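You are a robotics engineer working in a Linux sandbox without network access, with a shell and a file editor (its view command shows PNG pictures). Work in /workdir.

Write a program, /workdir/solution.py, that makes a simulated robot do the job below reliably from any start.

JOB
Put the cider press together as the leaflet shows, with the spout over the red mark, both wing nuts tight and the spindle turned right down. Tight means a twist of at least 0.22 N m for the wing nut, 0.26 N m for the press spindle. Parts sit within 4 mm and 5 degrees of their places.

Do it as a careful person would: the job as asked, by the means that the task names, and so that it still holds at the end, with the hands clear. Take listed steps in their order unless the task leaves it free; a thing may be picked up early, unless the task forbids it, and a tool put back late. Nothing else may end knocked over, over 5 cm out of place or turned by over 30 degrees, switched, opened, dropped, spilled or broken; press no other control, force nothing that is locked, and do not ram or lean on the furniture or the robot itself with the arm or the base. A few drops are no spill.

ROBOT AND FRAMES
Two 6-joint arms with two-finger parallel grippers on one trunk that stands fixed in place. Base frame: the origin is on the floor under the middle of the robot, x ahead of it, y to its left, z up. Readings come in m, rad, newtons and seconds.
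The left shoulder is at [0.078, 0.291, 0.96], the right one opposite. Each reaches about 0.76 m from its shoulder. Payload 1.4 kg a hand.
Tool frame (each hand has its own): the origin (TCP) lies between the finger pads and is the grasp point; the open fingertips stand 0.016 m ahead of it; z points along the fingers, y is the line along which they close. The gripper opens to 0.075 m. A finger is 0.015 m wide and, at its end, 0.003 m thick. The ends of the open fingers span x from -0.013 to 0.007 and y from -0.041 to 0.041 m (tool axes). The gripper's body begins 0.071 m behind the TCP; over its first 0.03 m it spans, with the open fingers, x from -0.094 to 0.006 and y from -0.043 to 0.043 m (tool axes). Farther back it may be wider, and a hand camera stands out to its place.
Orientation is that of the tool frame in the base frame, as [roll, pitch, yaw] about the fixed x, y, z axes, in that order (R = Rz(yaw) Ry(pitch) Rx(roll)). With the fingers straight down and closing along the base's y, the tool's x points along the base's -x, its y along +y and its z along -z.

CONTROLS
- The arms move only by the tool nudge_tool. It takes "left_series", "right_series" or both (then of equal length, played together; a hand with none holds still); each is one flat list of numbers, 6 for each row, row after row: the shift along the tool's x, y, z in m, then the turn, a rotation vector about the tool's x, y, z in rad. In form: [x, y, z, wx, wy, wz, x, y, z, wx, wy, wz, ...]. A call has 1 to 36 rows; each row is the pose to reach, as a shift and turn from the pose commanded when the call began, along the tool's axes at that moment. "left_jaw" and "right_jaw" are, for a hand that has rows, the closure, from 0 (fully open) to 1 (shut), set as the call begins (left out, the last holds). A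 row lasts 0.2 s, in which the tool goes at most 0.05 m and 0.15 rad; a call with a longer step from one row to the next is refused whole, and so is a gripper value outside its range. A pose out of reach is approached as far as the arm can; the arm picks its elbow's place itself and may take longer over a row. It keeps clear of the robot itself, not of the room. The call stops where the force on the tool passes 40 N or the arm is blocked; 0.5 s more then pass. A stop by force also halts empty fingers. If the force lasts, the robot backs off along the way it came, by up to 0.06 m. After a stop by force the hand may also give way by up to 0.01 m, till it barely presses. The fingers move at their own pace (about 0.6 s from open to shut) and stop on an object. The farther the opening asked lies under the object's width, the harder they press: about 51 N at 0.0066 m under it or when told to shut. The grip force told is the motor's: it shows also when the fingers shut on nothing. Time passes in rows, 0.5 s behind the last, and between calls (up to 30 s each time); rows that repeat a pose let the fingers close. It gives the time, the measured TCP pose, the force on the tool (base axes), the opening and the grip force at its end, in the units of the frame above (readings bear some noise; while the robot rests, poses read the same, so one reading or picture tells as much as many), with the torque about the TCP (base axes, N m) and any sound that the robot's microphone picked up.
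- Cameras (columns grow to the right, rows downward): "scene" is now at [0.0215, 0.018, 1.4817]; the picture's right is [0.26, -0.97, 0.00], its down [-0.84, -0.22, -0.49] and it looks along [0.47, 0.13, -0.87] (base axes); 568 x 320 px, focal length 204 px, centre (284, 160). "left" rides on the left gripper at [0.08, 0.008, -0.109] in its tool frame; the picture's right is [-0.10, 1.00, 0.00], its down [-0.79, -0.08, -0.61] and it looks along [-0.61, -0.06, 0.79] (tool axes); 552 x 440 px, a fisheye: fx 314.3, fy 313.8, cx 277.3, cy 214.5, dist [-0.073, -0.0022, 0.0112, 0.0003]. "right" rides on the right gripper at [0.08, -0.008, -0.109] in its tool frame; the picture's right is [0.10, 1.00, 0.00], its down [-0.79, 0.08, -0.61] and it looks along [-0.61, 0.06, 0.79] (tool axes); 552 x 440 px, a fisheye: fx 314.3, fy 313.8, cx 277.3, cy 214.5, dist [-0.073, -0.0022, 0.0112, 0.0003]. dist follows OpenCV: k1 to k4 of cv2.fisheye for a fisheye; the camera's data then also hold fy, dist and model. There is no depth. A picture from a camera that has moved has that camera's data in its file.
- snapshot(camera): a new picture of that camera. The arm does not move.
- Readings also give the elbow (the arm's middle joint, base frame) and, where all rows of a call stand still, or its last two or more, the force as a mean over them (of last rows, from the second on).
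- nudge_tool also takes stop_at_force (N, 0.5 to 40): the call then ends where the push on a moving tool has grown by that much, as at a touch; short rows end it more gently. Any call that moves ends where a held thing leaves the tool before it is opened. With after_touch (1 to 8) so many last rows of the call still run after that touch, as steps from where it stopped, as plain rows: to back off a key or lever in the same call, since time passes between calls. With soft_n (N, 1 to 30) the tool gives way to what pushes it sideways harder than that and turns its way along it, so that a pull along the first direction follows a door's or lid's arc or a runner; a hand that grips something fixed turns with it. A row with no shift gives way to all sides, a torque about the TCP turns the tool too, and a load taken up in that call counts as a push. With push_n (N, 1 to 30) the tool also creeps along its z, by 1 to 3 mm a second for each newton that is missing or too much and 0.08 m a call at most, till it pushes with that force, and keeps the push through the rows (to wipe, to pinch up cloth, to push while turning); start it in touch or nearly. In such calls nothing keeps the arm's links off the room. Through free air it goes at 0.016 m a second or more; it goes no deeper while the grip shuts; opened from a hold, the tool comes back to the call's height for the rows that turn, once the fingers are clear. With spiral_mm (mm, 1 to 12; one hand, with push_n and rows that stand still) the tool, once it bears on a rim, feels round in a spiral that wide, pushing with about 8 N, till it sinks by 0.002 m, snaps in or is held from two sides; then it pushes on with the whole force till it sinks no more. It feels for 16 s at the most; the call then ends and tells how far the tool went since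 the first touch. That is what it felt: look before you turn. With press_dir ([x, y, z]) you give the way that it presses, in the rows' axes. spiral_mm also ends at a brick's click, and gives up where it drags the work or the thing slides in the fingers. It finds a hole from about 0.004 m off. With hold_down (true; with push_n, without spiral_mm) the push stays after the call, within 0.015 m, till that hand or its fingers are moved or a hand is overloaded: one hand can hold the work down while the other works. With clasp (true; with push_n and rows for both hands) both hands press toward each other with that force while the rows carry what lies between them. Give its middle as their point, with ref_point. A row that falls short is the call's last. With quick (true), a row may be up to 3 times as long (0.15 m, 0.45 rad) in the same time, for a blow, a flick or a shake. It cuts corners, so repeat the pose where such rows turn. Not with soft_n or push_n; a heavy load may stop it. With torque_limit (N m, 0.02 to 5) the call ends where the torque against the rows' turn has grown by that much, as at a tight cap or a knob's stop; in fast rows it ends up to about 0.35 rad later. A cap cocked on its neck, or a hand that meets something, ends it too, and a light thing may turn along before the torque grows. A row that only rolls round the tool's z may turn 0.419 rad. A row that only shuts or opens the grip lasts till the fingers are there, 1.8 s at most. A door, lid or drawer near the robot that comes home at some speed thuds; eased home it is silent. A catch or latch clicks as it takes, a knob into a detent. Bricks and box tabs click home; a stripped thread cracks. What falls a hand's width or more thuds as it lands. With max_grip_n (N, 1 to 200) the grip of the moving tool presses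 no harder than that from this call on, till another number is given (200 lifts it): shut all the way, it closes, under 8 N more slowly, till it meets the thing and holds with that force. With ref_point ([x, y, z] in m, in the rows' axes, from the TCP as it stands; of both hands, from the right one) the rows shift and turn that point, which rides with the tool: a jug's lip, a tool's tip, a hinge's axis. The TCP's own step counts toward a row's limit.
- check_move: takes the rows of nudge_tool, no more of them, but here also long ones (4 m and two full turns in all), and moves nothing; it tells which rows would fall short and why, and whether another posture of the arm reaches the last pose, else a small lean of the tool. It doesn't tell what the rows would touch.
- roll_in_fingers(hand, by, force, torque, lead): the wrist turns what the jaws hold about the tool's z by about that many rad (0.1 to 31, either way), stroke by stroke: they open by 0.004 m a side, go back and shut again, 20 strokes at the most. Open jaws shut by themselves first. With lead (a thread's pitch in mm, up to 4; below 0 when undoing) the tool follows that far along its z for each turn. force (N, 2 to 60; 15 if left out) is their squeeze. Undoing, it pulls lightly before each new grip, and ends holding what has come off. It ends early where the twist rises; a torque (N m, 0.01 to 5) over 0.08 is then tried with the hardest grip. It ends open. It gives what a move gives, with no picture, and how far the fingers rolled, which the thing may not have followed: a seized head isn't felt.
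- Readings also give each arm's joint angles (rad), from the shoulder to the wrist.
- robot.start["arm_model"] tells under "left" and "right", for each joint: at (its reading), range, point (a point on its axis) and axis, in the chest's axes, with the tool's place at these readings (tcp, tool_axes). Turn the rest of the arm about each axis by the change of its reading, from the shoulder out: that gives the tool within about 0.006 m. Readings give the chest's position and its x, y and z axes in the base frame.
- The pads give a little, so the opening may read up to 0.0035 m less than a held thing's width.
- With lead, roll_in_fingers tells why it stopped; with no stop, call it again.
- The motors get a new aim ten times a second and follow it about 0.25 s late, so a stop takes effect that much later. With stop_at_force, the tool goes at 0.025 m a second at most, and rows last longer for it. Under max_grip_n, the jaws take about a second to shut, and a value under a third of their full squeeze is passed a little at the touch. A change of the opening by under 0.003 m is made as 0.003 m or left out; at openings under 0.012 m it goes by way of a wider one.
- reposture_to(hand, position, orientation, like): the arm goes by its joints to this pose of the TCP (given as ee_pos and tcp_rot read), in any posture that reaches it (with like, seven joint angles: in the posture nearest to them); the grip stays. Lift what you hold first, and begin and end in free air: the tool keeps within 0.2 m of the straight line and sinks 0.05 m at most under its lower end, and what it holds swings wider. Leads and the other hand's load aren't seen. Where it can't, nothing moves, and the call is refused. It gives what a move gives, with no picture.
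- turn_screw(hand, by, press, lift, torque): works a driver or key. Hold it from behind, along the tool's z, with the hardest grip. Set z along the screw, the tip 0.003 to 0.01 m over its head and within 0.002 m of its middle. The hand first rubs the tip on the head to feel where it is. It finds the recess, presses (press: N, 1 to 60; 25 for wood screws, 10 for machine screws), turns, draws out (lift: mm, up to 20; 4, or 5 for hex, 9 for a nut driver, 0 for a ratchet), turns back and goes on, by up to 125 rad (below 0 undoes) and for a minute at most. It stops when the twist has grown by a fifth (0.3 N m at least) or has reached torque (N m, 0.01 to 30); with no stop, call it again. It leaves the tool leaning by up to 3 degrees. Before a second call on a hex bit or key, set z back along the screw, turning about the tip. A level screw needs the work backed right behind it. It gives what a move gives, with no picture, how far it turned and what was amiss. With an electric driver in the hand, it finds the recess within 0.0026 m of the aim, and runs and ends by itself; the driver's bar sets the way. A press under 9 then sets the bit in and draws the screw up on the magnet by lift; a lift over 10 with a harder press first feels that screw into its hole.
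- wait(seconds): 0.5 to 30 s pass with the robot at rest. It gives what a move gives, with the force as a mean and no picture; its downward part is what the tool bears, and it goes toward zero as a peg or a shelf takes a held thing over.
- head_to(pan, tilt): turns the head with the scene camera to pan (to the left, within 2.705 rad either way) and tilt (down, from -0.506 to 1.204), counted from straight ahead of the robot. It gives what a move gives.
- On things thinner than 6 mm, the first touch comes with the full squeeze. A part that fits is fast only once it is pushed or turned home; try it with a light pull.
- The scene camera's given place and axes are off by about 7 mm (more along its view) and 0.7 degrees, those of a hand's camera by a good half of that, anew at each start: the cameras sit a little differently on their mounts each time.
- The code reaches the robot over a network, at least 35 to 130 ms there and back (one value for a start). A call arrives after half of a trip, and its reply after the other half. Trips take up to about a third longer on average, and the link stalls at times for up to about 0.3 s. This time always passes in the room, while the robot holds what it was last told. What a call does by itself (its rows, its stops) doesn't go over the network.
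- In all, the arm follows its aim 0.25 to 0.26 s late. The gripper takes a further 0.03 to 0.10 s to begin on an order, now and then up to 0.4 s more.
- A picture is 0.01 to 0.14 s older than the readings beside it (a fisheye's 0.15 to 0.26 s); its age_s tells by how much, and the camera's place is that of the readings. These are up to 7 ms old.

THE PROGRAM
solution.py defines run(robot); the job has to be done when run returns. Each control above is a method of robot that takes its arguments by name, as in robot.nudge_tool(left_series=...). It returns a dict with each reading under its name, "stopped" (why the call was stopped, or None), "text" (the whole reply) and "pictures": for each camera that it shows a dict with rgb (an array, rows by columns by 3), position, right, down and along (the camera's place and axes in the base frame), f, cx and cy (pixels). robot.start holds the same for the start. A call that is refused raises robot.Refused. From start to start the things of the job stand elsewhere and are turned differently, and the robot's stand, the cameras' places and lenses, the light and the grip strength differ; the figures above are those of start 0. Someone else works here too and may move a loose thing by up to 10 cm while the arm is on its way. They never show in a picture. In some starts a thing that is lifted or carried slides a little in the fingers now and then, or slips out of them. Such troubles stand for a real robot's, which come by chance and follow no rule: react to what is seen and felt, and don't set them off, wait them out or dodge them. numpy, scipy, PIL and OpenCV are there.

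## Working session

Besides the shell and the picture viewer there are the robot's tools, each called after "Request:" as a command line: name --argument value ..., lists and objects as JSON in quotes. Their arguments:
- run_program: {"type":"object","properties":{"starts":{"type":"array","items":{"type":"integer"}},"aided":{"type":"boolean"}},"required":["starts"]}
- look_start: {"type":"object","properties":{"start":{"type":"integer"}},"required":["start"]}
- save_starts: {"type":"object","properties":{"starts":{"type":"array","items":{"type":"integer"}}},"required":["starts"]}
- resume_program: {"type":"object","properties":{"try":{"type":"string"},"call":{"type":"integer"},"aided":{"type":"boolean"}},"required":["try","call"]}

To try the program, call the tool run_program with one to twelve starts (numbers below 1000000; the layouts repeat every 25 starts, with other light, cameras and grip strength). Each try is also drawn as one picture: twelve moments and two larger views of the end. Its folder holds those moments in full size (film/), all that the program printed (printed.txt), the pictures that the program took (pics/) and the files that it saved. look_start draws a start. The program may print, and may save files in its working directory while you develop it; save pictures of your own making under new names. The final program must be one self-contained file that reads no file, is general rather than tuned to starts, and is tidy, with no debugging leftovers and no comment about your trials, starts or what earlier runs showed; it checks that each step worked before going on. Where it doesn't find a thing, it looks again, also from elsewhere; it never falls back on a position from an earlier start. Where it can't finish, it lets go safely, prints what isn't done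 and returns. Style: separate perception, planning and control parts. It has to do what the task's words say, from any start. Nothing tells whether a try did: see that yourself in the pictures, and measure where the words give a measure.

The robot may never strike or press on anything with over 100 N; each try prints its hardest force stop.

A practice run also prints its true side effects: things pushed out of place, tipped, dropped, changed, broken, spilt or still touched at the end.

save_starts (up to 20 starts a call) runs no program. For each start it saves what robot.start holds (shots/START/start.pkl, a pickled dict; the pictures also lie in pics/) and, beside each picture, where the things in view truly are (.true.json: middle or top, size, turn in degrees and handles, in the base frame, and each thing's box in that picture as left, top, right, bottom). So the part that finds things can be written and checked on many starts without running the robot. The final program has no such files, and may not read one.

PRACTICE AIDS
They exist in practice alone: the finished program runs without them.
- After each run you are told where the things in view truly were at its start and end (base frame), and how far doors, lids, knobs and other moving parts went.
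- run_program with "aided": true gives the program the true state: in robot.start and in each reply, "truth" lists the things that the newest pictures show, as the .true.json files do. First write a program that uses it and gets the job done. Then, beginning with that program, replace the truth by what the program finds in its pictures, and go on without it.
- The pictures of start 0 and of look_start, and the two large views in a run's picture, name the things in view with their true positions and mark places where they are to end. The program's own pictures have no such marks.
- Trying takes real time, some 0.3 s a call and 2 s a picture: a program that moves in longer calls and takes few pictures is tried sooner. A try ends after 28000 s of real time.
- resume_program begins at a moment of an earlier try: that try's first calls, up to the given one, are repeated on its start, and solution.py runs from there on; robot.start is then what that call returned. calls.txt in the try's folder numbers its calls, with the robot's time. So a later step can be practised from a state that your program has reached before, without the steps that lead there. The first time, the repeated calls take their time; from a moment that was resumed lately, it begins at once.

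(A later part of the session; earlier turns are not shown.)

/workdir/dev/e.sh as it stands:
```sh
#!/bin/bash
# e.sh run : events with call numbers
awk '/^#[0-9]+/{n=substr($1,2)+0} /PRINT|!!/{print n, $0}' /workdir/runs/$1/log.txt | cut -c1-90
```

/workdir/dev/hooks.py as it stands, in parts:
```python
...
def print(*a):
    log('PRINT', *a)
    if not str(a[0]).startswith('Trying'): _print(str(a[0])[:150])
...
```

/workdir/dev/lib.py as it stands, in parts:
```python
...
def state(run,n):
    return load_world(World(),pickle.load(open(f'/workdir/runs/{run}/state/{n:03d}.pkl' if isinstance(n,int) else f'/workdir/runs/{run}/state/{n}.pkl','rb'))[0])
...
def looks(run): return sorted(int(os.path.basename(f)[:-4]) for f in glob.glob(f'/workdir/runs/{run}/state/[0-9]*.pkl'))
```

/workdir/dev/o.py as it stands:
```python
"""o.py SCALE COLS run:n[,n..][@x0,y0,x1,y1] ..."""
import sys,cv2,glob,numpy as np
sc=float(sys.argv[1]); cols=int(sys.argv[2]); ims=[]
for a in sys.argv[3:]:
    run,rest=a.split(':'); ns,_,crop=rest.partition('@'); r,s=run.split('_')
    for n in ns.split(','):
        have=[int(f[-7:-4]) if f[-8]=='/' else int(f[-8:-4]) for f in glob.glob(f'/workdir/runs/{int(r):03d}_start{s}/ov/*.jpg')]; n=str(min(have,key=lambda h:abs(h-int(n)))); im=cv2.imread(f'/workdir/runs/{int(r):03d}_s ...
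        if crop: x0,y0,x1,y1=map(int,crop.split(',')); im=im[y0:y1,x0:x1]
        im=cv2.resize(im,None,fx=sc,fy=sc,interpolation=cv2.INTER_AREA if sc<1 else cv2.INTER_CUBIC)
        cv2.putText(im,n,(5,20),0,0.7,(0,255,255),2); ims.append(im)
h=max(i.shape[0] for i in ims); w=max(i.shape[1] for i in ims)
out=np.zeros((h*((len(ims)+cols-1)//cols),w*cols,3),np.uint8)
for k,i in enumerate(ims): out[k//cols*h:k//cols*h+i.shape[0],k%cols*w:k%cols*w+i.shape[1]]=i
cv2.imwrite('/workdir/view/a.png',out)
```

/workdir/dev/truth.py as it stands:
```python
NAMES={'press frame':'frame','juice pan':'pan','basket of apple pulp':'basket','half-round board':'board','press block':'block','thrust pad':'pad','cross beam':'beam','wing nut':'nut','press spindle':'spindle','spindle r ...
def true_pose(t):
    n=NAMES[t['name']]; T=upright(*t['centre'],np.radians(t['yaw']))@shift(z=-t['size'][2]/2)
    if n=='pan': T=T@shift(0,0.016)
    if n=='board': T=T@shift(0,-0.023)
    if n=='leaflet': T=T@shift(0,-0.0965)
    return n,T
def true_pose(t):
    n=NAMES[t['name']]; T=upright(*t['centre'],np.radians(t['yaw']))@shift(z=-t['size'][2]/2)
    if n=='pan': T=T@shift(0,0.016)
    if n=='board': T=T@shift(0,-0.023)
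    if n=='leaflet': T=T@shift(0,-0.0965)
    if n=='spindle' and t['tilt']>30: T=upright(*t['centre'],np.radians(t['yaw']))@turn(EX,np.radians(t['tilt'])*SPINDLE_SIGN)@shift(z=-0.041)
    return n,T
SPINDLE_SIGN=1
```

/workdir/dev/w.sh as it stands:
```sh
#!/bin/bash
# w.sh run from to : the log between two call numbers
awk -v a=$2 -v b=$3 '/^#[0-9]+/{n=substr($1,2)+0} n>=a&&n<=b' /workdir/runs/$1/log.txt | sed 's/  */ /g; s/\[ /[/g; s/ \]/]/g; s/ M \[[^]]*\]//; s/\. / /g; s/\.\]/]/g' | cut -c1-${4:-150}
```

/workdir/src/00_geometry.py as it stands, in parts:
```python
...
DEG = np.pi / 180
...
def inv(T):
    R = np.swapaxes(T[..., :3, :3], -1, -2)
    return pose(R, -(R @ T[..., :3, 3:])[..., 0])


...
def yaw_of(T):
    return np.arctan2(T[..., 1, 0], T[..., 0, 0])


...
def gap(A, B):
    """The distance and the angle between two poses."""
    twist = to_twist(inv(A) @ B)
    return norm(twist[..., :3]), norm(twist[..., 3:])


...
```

```bash
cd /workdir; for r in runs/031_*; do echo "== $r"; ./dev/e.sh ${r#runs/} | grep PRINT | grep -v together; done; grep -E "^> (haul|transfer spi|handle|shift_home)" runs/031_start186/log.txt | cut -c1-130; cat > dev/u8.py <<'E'
exec(open('/workdir/dev/lib.py').read())
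run,kind=sys.argv[1:3]; last=None; thr=float(sys.argv[3])
for n in looks(run):
    W=state(run,n); b=W[kind]
    if b.pose is None or W['frame'].pose is None or b.hand: continue
    T=inv(W['frame'].pose)@b.pose
    if last is None or gap(T,last)[0]>thr or (b.support is not None and b.support<0.33): print(n,(T[:3,3]*1e3).round(1),round(yaw_of(T)/DEG),b.support and round(b.support,2)); last=T
E
python dev/u8.py 031_start186 rest 0.002 | head -24
```

```text
== runs/031_start175
== runs/031_start179
97 PRINT Trying again: the board isn't where it should be.
== runs/031_start180
25 PRINT Trying again: the pan isn't where it should be.
== runs/031_start181
169 PRINT Trying again: the block isn't where it should be.
633 PRINT Trying again: the spindle isn't where it should be.
== runs/031_start183
150 PRINT Trying again: the board isn't where it should be.
== runs/031_start186
154 PRINT Trying again: the board isn't where it should be.
== runs/031_start189
== runs/031_start190
172 PRINT Trying again: the block isn't where it should be.
== runs/031_start197
47 PRINT Trying again: the pan slipped out of the fingers.
989 PRINT Trying again: a pose is out of the right arm's reach.
1007 PRINT Not done: out of its seat by now: block.
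== runs/031_start198
184 PRINT Trying again: no place to put the block down.
184 PRINT Trying again: no place to put the block down.
184 PRINT Trying again: no place to put the block down.
184 PRINT Trying again: no place to put the block down.
184 PRINT Trying again: no place to put the block down.
184 PRINT Trying again: no place to put the block down.
184 PRINT Trying again: no place to put the block down.
> haul spindle l w9 lean 50 c3.3 hop [ 8.3 11.3  0. ] 5.7 (3s)
> haul spindle [-14.5 160.7   7. ] yaw -163 tilt 83.2 TRUE [ -7 163   7] yaw -157 tilt 84 
> haul spindle l w9 lean 40 c3.0 hop [19.2 14.2  0. ] 5.9 (2s)
> haul spindle [-18.  182.9   6.9] yaw -155 tilt 82.1 TRUE [-19 177   7] yaw -155 tilt 84 
> haul spindle l w9 lean 46 c3.1 hop [-139.1  124.8    0. ] -15.8 (2s)
> haul spindle [-140.3   33.     6.7] yaw -171 tilt 84.5 TRUE [-139   33    7] yaw -175 tilt 84 
> transfer spindle NONE 
> haul spindle l w9 lean 24 c2.4 hop [-116.2   65.6    0. ] 29.1 (3s)
> haul spindle [-175.2  -72.5    5.9] yaw -147 tilt 81.1 TRUE [-172  -74    7] yaw -146 tilt 84 
> transfer spindle NONE 
> haul spindle l w14 lean 11 c1.0 hop [-50.7   9.5   0. ] 56.2 (3s)
> haul spindle [-162.4  -88.3    5.6] yaw -90 tilt 83.8 TRUE [-159  -90    7] yaw -90 tilt 84 
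> transfer spindle l w14 lean 24 final True 
15 [ 45.4 187.    0.8] 0 0.87
22 [ 43.7 189.2   0.2] -1 0.84
59 [ 44.6 190.6   0.2] 1 0.29
61 [ 44.5 190.6   0.1] 1 0.28
63 [ 44.4 190.6   0.1] 1 0.24
66 [ 44.4 190.5   0.1] 1 0.27
71 [ 44.4 190.5   0.1] 1 0.29
73 [ 45.4 191.    0.1] 1 0.21
77 [ 45.2 190.8   0.1] 1 0.13
84 [ 45.3 190.9   0.1] 1 0.12
86 [ 45.3 190.8   0.1] 1 0.04
89 [ 44.8 190.6   0.1] 1 0.22
93 [ 45.2 191.2   0.1] 1 0.17
95 [ 45.  191.2   0.1] 1 0.18
110 [ 46.2 190.6   0. ] 1 0.19
122 [ 48.7 190.4   0.1] 0 0.12
125 [ 46.5 191.1   0.1] 1 None
134 [ 45.5 191.    0.1] 1 0.11
138 [ 45.4 190.8   0.1] 1 0.11
140 [ 45.4 190.6   0.1] 1 0.11
144 [ 45.4 190.5   0.1] 1 0.12
148 [ 45.4 190.5   0.1] 1 0.12
153 [ 45.4 190.5   0.1] 1 0.12
155 [ 46.5 190.2   0.2] 1 0.12
```

```bash
cd /workdir && ./dev/w.sh 031_start186 38 60 130; python dev/o.py 0.5 4 31_186:42,46,53,57,110,118,122,215
```

```text
#38 106s l n1 [0 0 0] [0 0 0] {'jaw': 1.0} F [-11 2 1] w 9.0 
#39 110s l n15 [10.2 7.4 -6.7] [-3.6 2.2 -3.7] F [0 0 2] w 9.0 
#40 111s l n2 [1.9 -4.9 -2.5] [1 0.7 0.1] F [-14 1 2] w 9.0 
#41 112s l n1 [0 0 0] [0 0 0] {'jaw': 0.68} F [-10 0 2] w 23.9 
#42 113s l n5 [-21.4 11.6 -19.7] [0.1 -0.2 0.2] F [11 -2 -2] w 23.9 
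 see#43 fra0.63(1.1mm,0.1) bea0.67 res0.49 spi0.35(3.5mm,3.1) pad0.41 nut0.33 nut0.38 1.9s
> haul spindle [-14.5 160.7 7] yaw -163 tilt 83.2 TRUE [-7 163 7] yaw -157 tilt 84 
> transfer pan l w3 lean 23 final True 
#44 120s l n17 [139.6 -222.5 -309.4] [-22.9 33.8 -64.1] {'jaw': 0.75} F [3 1 -2] w 19.1 
 see#45 fra0.55(1.5mm,0.1) lea0.57 pan0.63(2.2mm,0.3) bas0.67 bea0.67(1.2mm,0.1) spi0.34(1.5mm,0.3) 0.6s
#46 122s l n4 [12.9 1.4 14.7] [-0.4 0.2 -0.6] F [0 0 3] w 19.1 
#47 124s l n5 [0.8 -0.7 20.4] [0 -0.1 -0.2] F [-5 -1 6] w 19.1 
#48 125s l n2 [-1.4 0.3 -0.1] [-0 -0.2 0.1] F [-5 0 5] w 19.1 
 see#49 fra0.52 lea0.65 pan0.59 bea0.53 0.3s
#50 126s l n2 [-0.8 1.1 0.5] [-0 -0.3 0.2] F [2 1 1] w 19.1 
#51 127s l n1 [0 0 0] [0 0 0] {'jaw': 1.0} F [0 0 2] w 3.2 
#52 129s l n6 [-15.7 0.4 -26.1] [-0 -0.5 -0.2] F [3 1 -6] w 3.2 
 see#53 fra0.55 lea0.71 pan*0.58(3.8mm,2.8) bea0.65 0.4s
#54 137s l n26 [-65 -280.5 10.4] [30.7 -0.6 65] F [-2 1 0] w 3.2 
 see#55 fra0.55 lea0.72(1.7mm,0.1) pan*0.59(1.5mm,0.7) bea0.84(1.2mm,0.0) res0.29 boa0.85 boa0.86 blo0.85 pad0.96 1.5s
#56 140s l n5 [0.9 -2.6 11.5] [-0.4 -1.2 0.1] F [0 0 -1] w 3.2 
#57 141s l n3 [-0.6 -0.4 0.8] [-0 -0.4 -0.1] F [5 -3 -4] w 3.2 
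#58 142s l n3 [-2.1 0.7 -0.6] [-0.1 -0.1 0.2] F [-1 2 -6] w 3.2 
 see#59 fra0.57 pan*0.59(2.8mm,0.3) bea0.86 res0.28 boa0.85 boa0.85 blo0.80 pad0.95 0.7s
#60 144s l n3 [-3 -0.6 -0.1] [0.1 -0.2 0.2] F [0 1 -4] w 3.2 
 see#61 fra0.57 pan*0.59(0.5mm,0.1) bea0.81 res0.24 boa0.85 boa0.85 blo0.82 pad0.94 0.7s
> line_up [-0.3 0 36.1] yaw 0 tilt 0.0 
```

View /workdir/view/a.png

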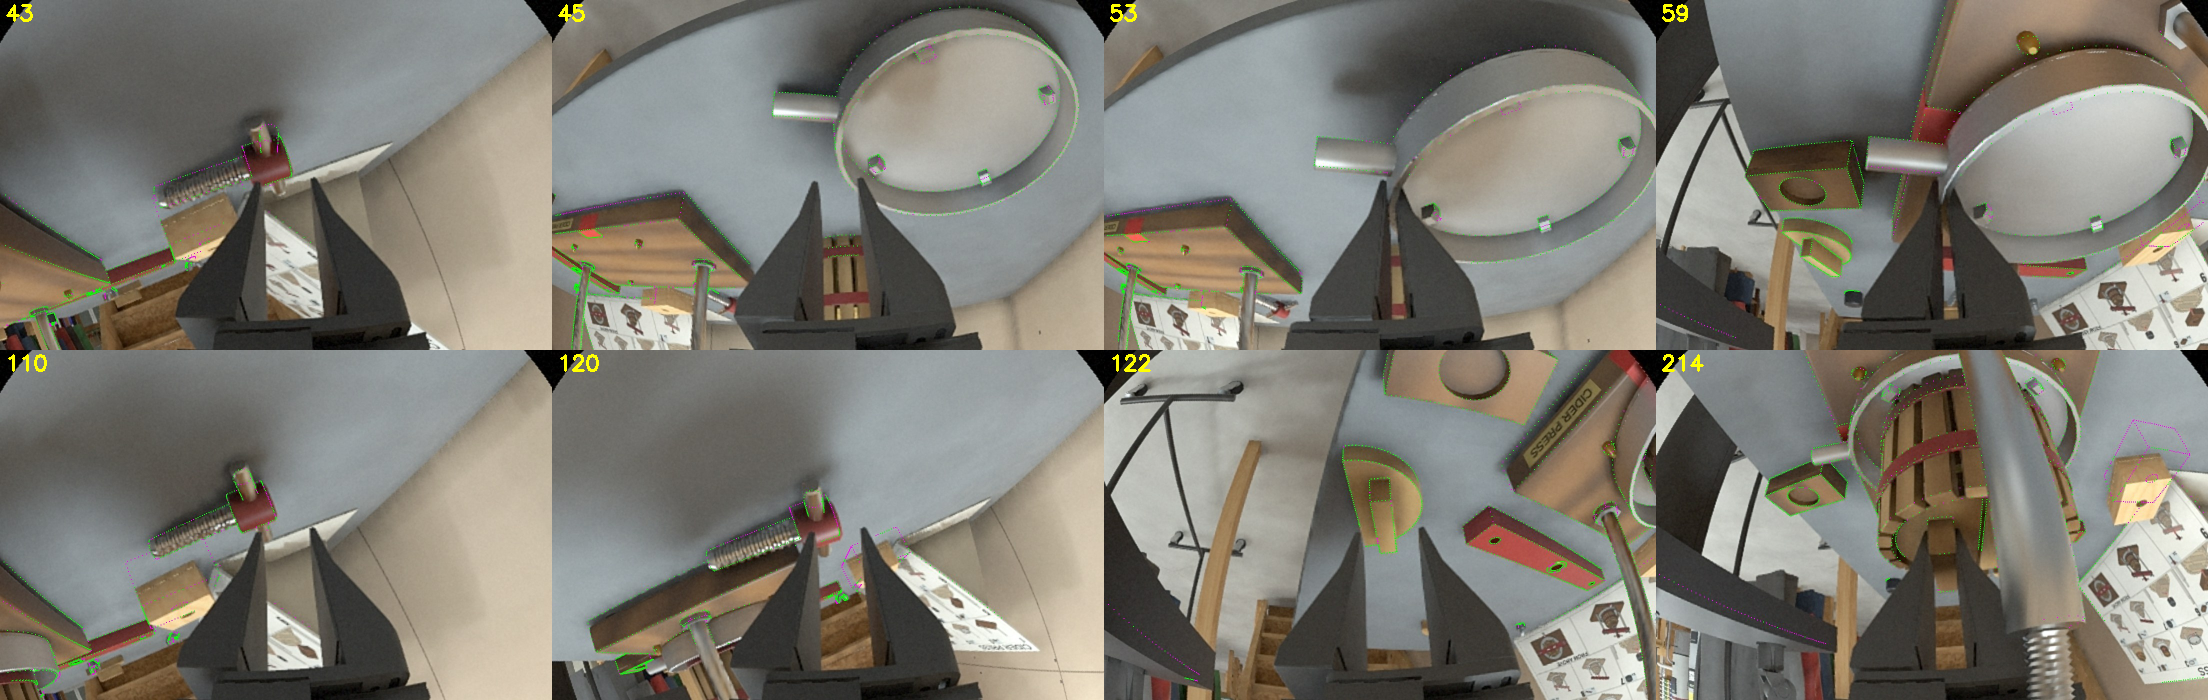

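```bash
cd /workdir && wc -l src/*.py && cat build.sh
```

```text
   228 src/00_geometry.py
   364 src/10_models.py
   627 src/20_perception.py
   526 src/30_planning.py
   129 src/40_control.py
   474 src/50_job.py
  2348 total
#!/bin/bash
# ./build.sh [extra files appended]  -> solution.py
cd /workdir; cat src/[0-9]*.py "$@" > solution.py; python3 -m py_compile solution.py
```

```bash
cd /workdir && cat src/50_job.py
```

```text
# ======================================================================== the job

NEAR_HANDS = np.array([(0.43, -0.03), (0.3, 0.48)])     # the middle and the half axes of the area that is searched first
WAY_IN = dict(board=(0.0095, 0.006), spindle=(0.006, 0.001))            # how far a part is tried in, and has to go in
STRAIGHTENED = dict(board=["basket"], block=["basket", "board"], beam=["block"], spindle=["block"])     # before which step


class Assembly:
    """The steps of the job, each checked by the cameras before the next begins."""

    SNUG, TIGHT = 0.17, 0.4         # the twists, in N m, at which quick and slow strokes end

    def __init__(self, robot):
        self.robot, self.world = robot, World()
        self.hands = {side: Hand(robot, self.world, side) for side in self.world.arms}
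        self.finder, self.planner = Finder(self.world), Planner(self.world)
        self.busy, self.grasp = "left", None

    # ---- getting about and looking

    def go(self, hand, T, opening=None):
        """Takes a free way to the pose. Fingers that are still beside a thing get clear before they open or close."""
        if opening is not None and self.planner.hemmed(hand.side, opening):
            self.rise(hand)
        q, margin = hand.arm.joints(T)
        if margin < 0:
            raise Trouble(f"a pose is out of the {hand.side} arm's reach")
        route = Route(self.planner, hand.side, q, hand.opening if opening is None else opening)
        path = route.find()
        hand.travel(path, min(2.5 * route.berth, 0.025 if route.load else 0.04), opening)

    def rise(self, hand):
        self.go(hand, hand.arm.overhead(*hand.tool[:2, 3], HIGH))

    def park(self, hand):
        T = hand.arm.overhead(0.22, 0.5 * hand.arm.sign, HIGH)
        if gap(hand.tool, T)[0] > 0.05:
            self.go(hand, T, OPEN)

    def use(self, side):
        """The hand of that side, with the other one out of its way."""
        for hand in self.hands.values():
            if hand.side != side:
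                self.park(hand)
        self.busy = side
        return self.hands[side]

    def picture(self, hand):
        picture = hand.look()
        picture.leave_out(gripper_shape(hand.opening), self.world.mounts[hand.side], 0.0015)
        return picture

    def look(self, hand, *expected, picture=None, least=World.AGREES):
        """Learns from a picture, and makes sure that the things are about where they are expected."""
        self.world.observe(hand.side, picture or self.picture(hand), expected)
        for body in expected:
            witnesses = [other for other in self.world.known() if other is body or (body.kind == "frame" and other.fitted)]
            if body.support is not None and max(other.support or 0 for other in witnesses) < least:
                raise Trouble(f"the {body.kind} isn't where it should be", body)

    # ---- finding the things

    def get_ready(self):
        """Takes both hands out of the head camera's view, and finds the tall things with it."""
        for hand in self.hands.values():
            x, y, z = hand.tool[:3, 3]
            hand.travel(np.linspace(hand.joints, hand.arm.joints(hand.arm.overhead(x, y, max(z, 1.04)))[0], 20), opening=OPEN)
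        for hand in self.hands.values():
            first = hand.look()
            self.park(hand)
            hand.learn_mount([first, hand.look()])
        for pan, tilt in ((0.15, 1.0), (0.0, 0.9), (0.35, 1.15), (-0.15, 1.1)):
            self.robot.head_to(pan=pan, tilt=tilt)
            self.robot.wait(seconds=0.5)
            self.finder.search("scene", Picture(self.robot.snapshot(camera="scene")["pictures"]["scene"]))
            if self.world["frame"].pose is not None and self.world["leaflet"].pose is not None:
                return
        raise Trouble("the frame and the leaflet aren't both to be seen")

    def survey(self, around, reach, first=()):
        """Looks from one place after another, first with the hands named, until each thing is found from two places."""
        spots = grid(WORKPLACE, 0.03, TABLE + 0.015).reshape(-1, 3)
        hope, taken = 0.01 + np.exp(-norm((spots[:, :2] - around[:2]) / reach) ** 4), []
        for count in range(24):
            unsure = [body for body in self.world.bodies if not body.sure]
            if count >= len(first) and not unsure:
                return
            sides = first[count:count + 1] or list(self.hands)
            for body in unsure if count == len(first) + 5 else ():
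                body.lies = all_lies_of(body.kind) if body.kind in ORDER else body.lies
            new_hand = count < len(first) and first[count] not in first[:count]
            aims = {body: (not body.sure) + 0.05 * (count < len(first)) + 10 * (new_hand and body.kind == "frame")
                    for body in self.world.known()[:-1]}
            X = np.vstack([spots] + [apply(body.pose, body.shape.marks) for body in aims])
            weights = np.concatenate([hope / hope.sum() * sum(body.pose is None for body in unsure)]
                                     + [np.full(len(body.shape.marks), aim / len(body.shape.marks)) for body, aim in aims.items()])
            worth, side, T = max(self.planner.viewpoint(side, self.hands[side].field, X, weights * (1 + 0.4 * (side == self.busy)),
                                                        taken, 1.0 if first[count:] else 0.88) for side in sides)
            if T is None:
                break
            hand = self.use(side)
            self.go(hand, T, OPEN)
            picture = self.picture(hand)
            self.finder.search(side, picture)
            taken.append(picture.pose[:3, 3])
            hope *= 1 - 0.9 * self.planner.sight(hand.field, picture.pose[None], spots, hidden=True)[0]
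        raise Trouble("not found: " + ", ".join(body.kind for body in self.world.bodies if not body.sure), tries=4)

    # ---- taking and placing

    def reach_for(self, hand, body, grasp, approach, least_ease):
        """Takes the open hand to the body; approach(share) is its pose with that share of the way in still to go."""
        self.go(hand, approach(1), grasp.opening)
        self.world.shake(body, 0.001, 0.02)
        self.look(hand, body)
        if self.planner.rate(hand.side, approach(np.array([0, 0.5]))[None], grasp.opening, [body], least_ease)[0] == np.inf:
            raise Trouble(f"the {body.kind} calls for another grasp")
        self.grasp = grasp
        hand.glide(approach(0.5))
        hand.glide(approach(0), 0.008, 0.002)
        self.look(hand, body, least=0.25)
        if gap(hand.tool, approach(0))[0] > 0.0015:
            hand.glide(approach(0), tolerance=0.0015)

    def pinch(self, hand, body, grasp, play=0.0035):
        hand.grip(0)
        if abs(hand.opening - grasp.width + 0.001) > play:
            raise Trouble(f"the fingers didn't get the {body.kind}", body)

    def release(self, hand, rise=None):
        """Opens the fingers as far as they were before the pinch. They rise that far, or else leave by a free way."""
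        grasp, self.grasp = self.grasp, None
        hand.grip(grasp.opening)
        hand.back_off(rise * EZ if rise else self.planner.way_out(hand.side))

    def pick(self, hand, body, grasp):
        rise = seats(self.world, body)[1] + HOVER if body.fitted else LIFT
        self.reach_for(hand, body, grasp, lambda share: body.pose @ grasp.pose @ shift(z=-BACK * share), 0.3)
        self.pinch(hand, body, grasp)
        self.world.take(body, hand.side, grasp)
        hand.glide(shift(z=rise) @ hand.tool, 0.008)
        self.look(hand, body)

    def catch(self, hand, body, grasp):
        """Comes down on the body from straight above, and pinches it in a loose grasp."""
        planned = body.pose @ grasp.pose

        def approach(share):
            return shift(z=LIFT * share) @ pose(planned[:3, :3], (body.pose @ grasp.pose)[:3, 3])

        self.reach_for(hand, body, grasp, approach, 0.0)
        self.pinch(hand, body, grasp, 0.0035 + 0.15 * grasp.width)

    def haul(self, body, haul):
        """Takes the body a short way over the table, as it lies."""
        hand = self.use(haul.side)
        self.catch(hand, body, haul.grasp)
        before, axes = hand.tool, body.level_axes
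        hand.follow(np.vstack([between(A, B, np.arange(1, 5) / 4) for A, B in itertools.pairwise(haul.way @ before)]), 0.01)
        move = level_move(axes, hand.tool @ inv(before) @ axes)
        hand.relax()
        self.release(hand, LIFT)
        self.world.lay(body, move @ body.pose, resting(0.002, 0.05))
        self.look(hand, body)

    def shift_home(self, hand, body):
        """Slides a pinched part of the stack, with what lies on it, till a picture shows it in its seat."""
        riders = [other for other in self.world.parts() if other.fitted and other.kind in STACK[STACK.index(body.kind) + 1:]]
        for _ in range(3):
            move = level_move(body.pose, nearest_seat(self.world, body, CREEP / 2))
            hand.glide(move @ hand.tool, 0.005, 0.001)
            for other in [body] + riders:
                self.world.put(other, move @ other.pose, resting(0.002, 0.04), self.world["frame"])
            self.look(hand, body)
            if not self.strays(body, 0.0013):
                break

    def bring(self, hand, body, goal, tolerance):
        hand.glide(goal @ inv(body.pose), 0.005, tolerance, body.pose[:3, 3])

    def line_up(self, hand, body, goal, height, aside=np.zeros(3)):
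        """Holds the body that far above its goal, until a picture shows that it is lined up."""
        for _ in range(5):
            self.bring(hand, body, pose(p=aside + height * EZ) @ goal(), 0.001)
            self.look(hand, body)
            if norm((self.world.place_of(body) - goal())[:2, 3] - aside[:2]) < 0.0009:
                break

    def enters(self, hand, body, goal, entry, aside):
        """Lowers the body a little into its way in, a board also past the other one, and tells whether it went."""
        depth, least = WAY_IN.get(body.kind, (0.006, 0.0025))
        mouth = pose(p=aside + entry * EZ) @ goal()
        hand.slide(shift(z=-depth) @ mouth @ inv(body.pose), 0.003)
        self.world.slide(body, 0.0005, 0.02)
        self.look(hand, body)
        return (apply(mouth, body.shape.bulk) - apply(self.world.place_of(body), body.shape.bulk))[:, 2].min() > least

    def centred(self, hand, body, goal, tolerance):
        """Shifts a nut that bears on its rod toward the axis, and tells whether a picture shows it that near."""
        for tries_left in (2, 1, 0):
            self.world.slide(body, 0.0003, 0.01)
            self.look(hand, body)
            miss = (self.world.place_of(body) - goal())[:3, 3] * [1, 1, 0]
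            if norm(miss) < 0.0014 or norm(miss) > 0.006 or not tries_left:
                return norm(miss) < tolerance
            hand.send([pose(p=-0.8 * miss) @ hand.aim] * 2)

    def start_screw(self, hand, body, goal):
        """Presses the screw on its thread, gives it a first turn and lets go, unless it is a nut that is off its rod."""
        hand.slide(shift(z=-0.003) @ goal() @ inv(body.pose), 0.005)
        if body.kind == "nut" and not self.centred(hand, body, goal, 0.002):
            return False
        run = self.planner.runs(hand.side, body, held_as(body, self.grasp), plumb(self.world.place_of(body)), np.pi)[0][0]
        turned = self.twist(hand, body, run, 0.025, self.SNUG, 0.0025)[0] if run > STEP else 0.0
        if body.kind == "nut" and not self.centred(hand, body, goal, 0.003):
            return False
        self.world.put(body, goal() @ screwed(body.kind, turned), resting(0.0006, 0.1, 0.0015, 0.005), self.world["frame"])
        body.fitted = True
        self.release(hand)
        self.world.jostle(0.0007)
        return True

    def set_down(self, hand, body, goal):
        """Lowers the body the rest of the way into its seat, and lets go."""
        if body.kind in ("pan", "basket", "board"):
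            self.line_up(hand, body, goal, 0.002)
        hand.slide(shift(z=-0.0015) @ goal() @ inv(body.pose), 0.005)
        self.let_go(hand, body, goal(), self.world["frame"])
        return True

    def seat(self, hand, body):
        """Brings the held body into the press. Tells whether the hand gets it there as it holds it."""
        frame, finish = self.world["frame"], self.start_screw if body.kind in THREADS else self.set_down
        for attempt in range(4):
            poses, entry = seats(self.world, body)
            index = self.planner.best_place(body, self.grasp, poses, entry + HOVER)
            if index is None:
                break

            def goal():
                return seats(self.world, body)[0][index]

            self.go(hand, shift(z=entry + HOVER) @ goal() @ inv(body.pose))
            self.world.slide(body, 0.0005, 0.015)
            self.look(hand, body, frame)
            aside = 0.0008 * bool(attempt) * apply(turn(EZ, 2.1 * attempt), EX)
            self.line_up(hand, body, goal, entry + 0.003, aside)
            if (entry < 0.004 or self.enters(hand, body, goal, entry, aside)) and finish(hand, body, goal):
                return True
            hand.glide(shift(z=HOVER) @ hand.tool, 0.005)
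            self.world.jostle(0.001)
            self.look(hand, body, frame)
        return False

    def set_aside(self, hand, body, spot=None):
        """Lays the held body on the table, at the given spot if the hand gets it there."""
        if spot is None or self.planner.best_place(body, self.grasp, spot[None], LIFT) is None:
            spots = self.planner.free_spots(body, 300)
            index = self.planner.best_place(body, self.grasp, spots, LIFT)
            if index is None:
                raise Trouble(f"no place to put the {body.kind} down")
            spot = spots[index]
        self.go(hand, shift(z=LIFT) @ spot @ inv(body.pose))
        self.look(hand, body)
        hand.glide(shift(z=0.004) @ spot @ inv(body.pose), 0.008)
        hand.slide(shift(z=-0.0015) @ spot @ inv(body.pose), 0.005)
        self.let_go(hand, body, spot)

    def let_go(self, hand, body, rest, base=None):
        """Lets go of the body, and looks whether it has come to rest as it should or lies askew."""
        world, left = self.world, self.world.place_of(body)
        world.put(body, left)
        hand.relax()
        self.release(hand)
        world.jostle(0.0007 if base else 0.0)
        picture = self.picture(hand)
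        world.lay(body, shift(*(left - rest)[:2, 3]) @ rest, resting(0.0015, 0.03, 0.0005, 0.005), base)
        world.doubt(hand.side, picture, body, [0.003, 0.003, 0.003, 0.1, 0.1, 0.05])
        for other in world.parts() if base else ():
            if other.fitted and other.kind in STACK:
                world.doubt(hand.side, picture, other, resting(0.002, 0.002 / other.shape.radius))
        body.fitted = base is not None
        self.look(hand, *([base] if base else []), body, picture=picture)

    def strays(self, body, distance, angle=0.058):
        """Whether the body lies farther than that from its seat, or too high, tilted or turned."""
        miss = to_twist(inv(nearest_seat(self.world, body)) @ body.pose)
        return norm(miss[:2]) > distance or miss[2] > max(distance, 0.002) or max(norm(miss[3:5]), abs(miss[5])) > angle

    def sits(self, body):
        """Whether the body was seen in its seat."""
        return (body.support or 0) >= World.AGREES and not self.strays(body, 0.0022)

    def carry(self, body):
        """One move of the body: into the press if it can be had so, or else to a spot from which it can."""
        fallen = body.fallen
        move = self.planner.righting(body) if fallen else self.planner.transfer(body)
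        if move is None:
            haul = None if body.fitted else self.planner.haul(body, (1.0, 0.6, 0.25))
            if haul is None:
                raise Trouble(f"no hand gets at the {body.kind}", body)
            return self.haul(body, haul)
        hand = self.use(move.side)
        self.pick(hand, body, move.grasp)
        if not (move.final and self.seat(hand, body)):
            self.set_aside(hand, body, None if move.final else move.goal)
        body.sure = not fallen

    # ---- screws

    def twist(self, hand, body, angle, speed, limit, push=0.0):
        """Turns the pinched screw clockwise. Returns by how much, and whether the twist reached the limit."""
        axis, before = plumb(self.world.place_of(body)), hand.tool
        share = np.linspace(0, 1, 25)[1:]
        way = shift(z=-push * np.minimum(8 * share, 1)) @ axis @ screwed(body.kind, share * angle) @ inv(axis) @ before
        within_reach = np.cumprod(hand.arm.joints(way)[1] > 0.003).sum()
        stopped = hand.follow(way[:max(within_reach, 1)], speed, torque_limit=limit)
        return angle / 2 + wrap(-yaw_of(hand.tool @ inv(before)) - angle / 2), "torque grew" in (stopped or "")

    def see_screw(self, hand, body):
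        """Looks at a screw on its thread. If it isn't seen as expected, all its heights and turns are tried."""
        picture, frame = self.picture(hand), self.world["frame"]
        self.look(hand, frame, picture=picture)
        if body.support is not None and body.support < World.AGREES + 0.1:
            likely, home = nearest_seat(self.world, body), TABLE + THREADS[body.kind].home
            poses = [upright(*likely[:2, 3], z, yaw_of(likely) + angle)
                     for z in np.arange(likely[2, 3], home - 0.002, -0.003) for angle in np.arange(10) * np.pi / 10]
            self.world.choose(hand.side, picture, body, poses, resting(0.0006, 0.1, 0.0012, 0.005), frame)
            self.look(hand, body, picture=picture)

    def stroke(self, body, most, speed, limit, push):
        """Pinches the screw, turns it as far as the arm or the limit lets, and lets go."""
        side, grasp, run = self.planner.stroke(body, most, self.busy)
        hand = self.use(side)
        self.go(hand, shift(z=CLEAR) @ plumb(body.pose) @ grasp.pose, grasp.opening)
        self.see_screw(hand, body)
        self.grasp = grasp
        hand.glide(plumb(body.pose) @ grasp.pose, 0.008, 0.0012)
        self.pinch(hand, body, grasp)
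        turned, firm = self.twist(hand, body, run - 0.03, speed, limit, push)
        held = abs(hand.opening - grasp.width + 0.001) < 0.0035
        self.release(hand, CLEAR)
        after = plumb(body.pose) @ screwed(body.kind, turned)
        after[:2, 3] = nearest_seat(self.world, body)[:2, 3]
        self.world.put(body, after, resting(0.0004, 0.06 if held else 0.3, 0.0008, 0.004), self.world["frame"])
        self.world.jostle(0.00005)
        return turned, firm and held

    def screw_down(self, body):
        """Turns the screw till it is home and holds against the full twist. Tells whether it does."""
        thread, total, snug = THREADS[body.kind], 0.0, False
        most = 2 * np.pi * (3 + (body.pose[2, 3] - TABLE - thread.home) / thread.pitch)
        for _ in range(80):
            if snug:
                turned, firm = self.stroke(body, 0.9, 0.008, self.TIGHT, 0.0)
            else:
                turned, firm = self.stroke(body, 3.4, 0.035, self.SNUG, 0.0025 if total < 7 else 0.0005)
            total += turned
            if snug and firm and body.pose[2, 3] - TABLE < thread.home + 0.003:
                return True
            snug = firm
            if total > most and not firm:
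                return False
        raise Trouble(f"the {body.kind} doesn't get tight")

    # ---- the whole

    def free_hands(self):
        """Puts down what a hand holds, or else draws the hand away from what it was at."""
        hand = self.hands[self.busy]
        if self.world.load(hand.side):
            self.set_aside(hand, self.world.load(hand.side))
        elif self.grasp:
            self.release(hand)

    def recover(self):
        """Frees the hands, and finds what is lost."""
        self.free_hands()
        lost = [body for body in self.world.known() if not body.sure]
        if lost:
            self.rise(self.hands[self.busy])
            around = lost[0].pose[:3, 3]
            for body in lost:
                self.finder.forget(body)
            self.survey(around, 0.13)
        elif not all(body.sure for body in self.world.bodies):
            self.survey(*NEAR_HANDS)

    def keep_at(self, task, body, patience):
        """Takes the task up again after each trouble, till it is done. A part in the press is given up at the third miss."""
        self.planner.shunned, missed, tries = [], [], 0
        while tries < patience:
            try:
                self.recover()
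                if task(body):
                    return
                tries += 1
            except Trouble as trouble:
                print(f"Trying again: {trouble}.")
                tries += trouble.tries
                self.planner.shunned.append(self.hands[self.busy].tool)
                missed += [lost for lost in trouble.lost if lost.fitted]
                for lost in trouble.lost:
                    lost.sure = lost.fitted and lost.kind != "frame" and missed.count(lost) < 3
        raise Trouble(f"the {body.kind} didn't get into its place")

    def fit(self, body):
        """Tells whether the part is in its seat; a screw is first turned tight. If it isn't, it is carried one move on."""
        if body.fitted and (self.screw_down(body) if body.kind in THREADS else self.sits(body)):
            return True
        self.carry(body)
        return False

    def fetch(self, body):
        """Hauls a later part nearer, if a hand gets at it now."""
        haul = self.planner.haul(body, (1.0, 0.6))
        if haul:
            self.haul(body, haul)
        return True

    def straighten(self, body):
        """Shifts a part of the stack back into its seat, if it has been moved and a hand gets at it."""
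        handle = body.fitted and self.strays(body, 0.0023 if body.kind == "block" else 0.003) and self.planner.handle(body)
        if handle:
            hand = self.use(handle[0])
            self.catch(hand, body, handle[1])
            self.shift_home(hand, body)
            hand.relax()
            self.release(hand, LIFT)
            self.world.jostle(0.001)
            self.look(hand, body)
        return not (handle and self.strays(body, 0.003))

    def withdraw(self):
        for step in [self.free_hands] + [functools.partial(self.park, hand) for hand in self.hands.values()]:
            try:
                step()
            except Trouble as trouble:
                print(f"While withdrawing: {trouble}.")

    def prepare(self, body, barred):
        """Before a part's turn, fetches later ones that would be barred, and straightens those that it will rest on."""
        chores = [(self.fetch, other) for other in barred] + [
            (self.straighten, other) for other in self.world.parts() if other.fitted and other.kind in STRAIGHTENED.get(body.kind, ())]
        for chore, other in chores:
            with contextlib.suppress(Trouble):
                self.keep_at(chore, other, 5)

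    def build(self):
        steps = self.world.parts()
        try:
            self.get_ready()
            with contextlib.suppress(Trouble):
                self.survey(*NEAR_HANDS, ["right"] * 3 + ["left"] * 3)
            self.recover()
            self.world.table()
            barred = steps[1:]
            while steps:
                barred = [body for body in barred if body is not steps[0] and self.planner.barred(body)]
                self.prepare(steps[0], barred)
                self.keep_at(self.fit, steps[0], 16)
                steps.pop(0)
            astray = [body.kind for body in self.world.parts() if body.kind in STACK and self.strays(body, 0.004, 5 * DEG)]
            print(f"Not done: out of its seat by now: {', '.join(astray)}." if astray else
                  "The press is put together, and both nuts and the spindle are tight.")
        except Trouble as trouble:
            print(f"Giving up: {trouble}. Not done: {', '.join(body.kind for body in steps)}.")
        self.withdraw()


def run(robot):
    Assembly(robot).build()
```

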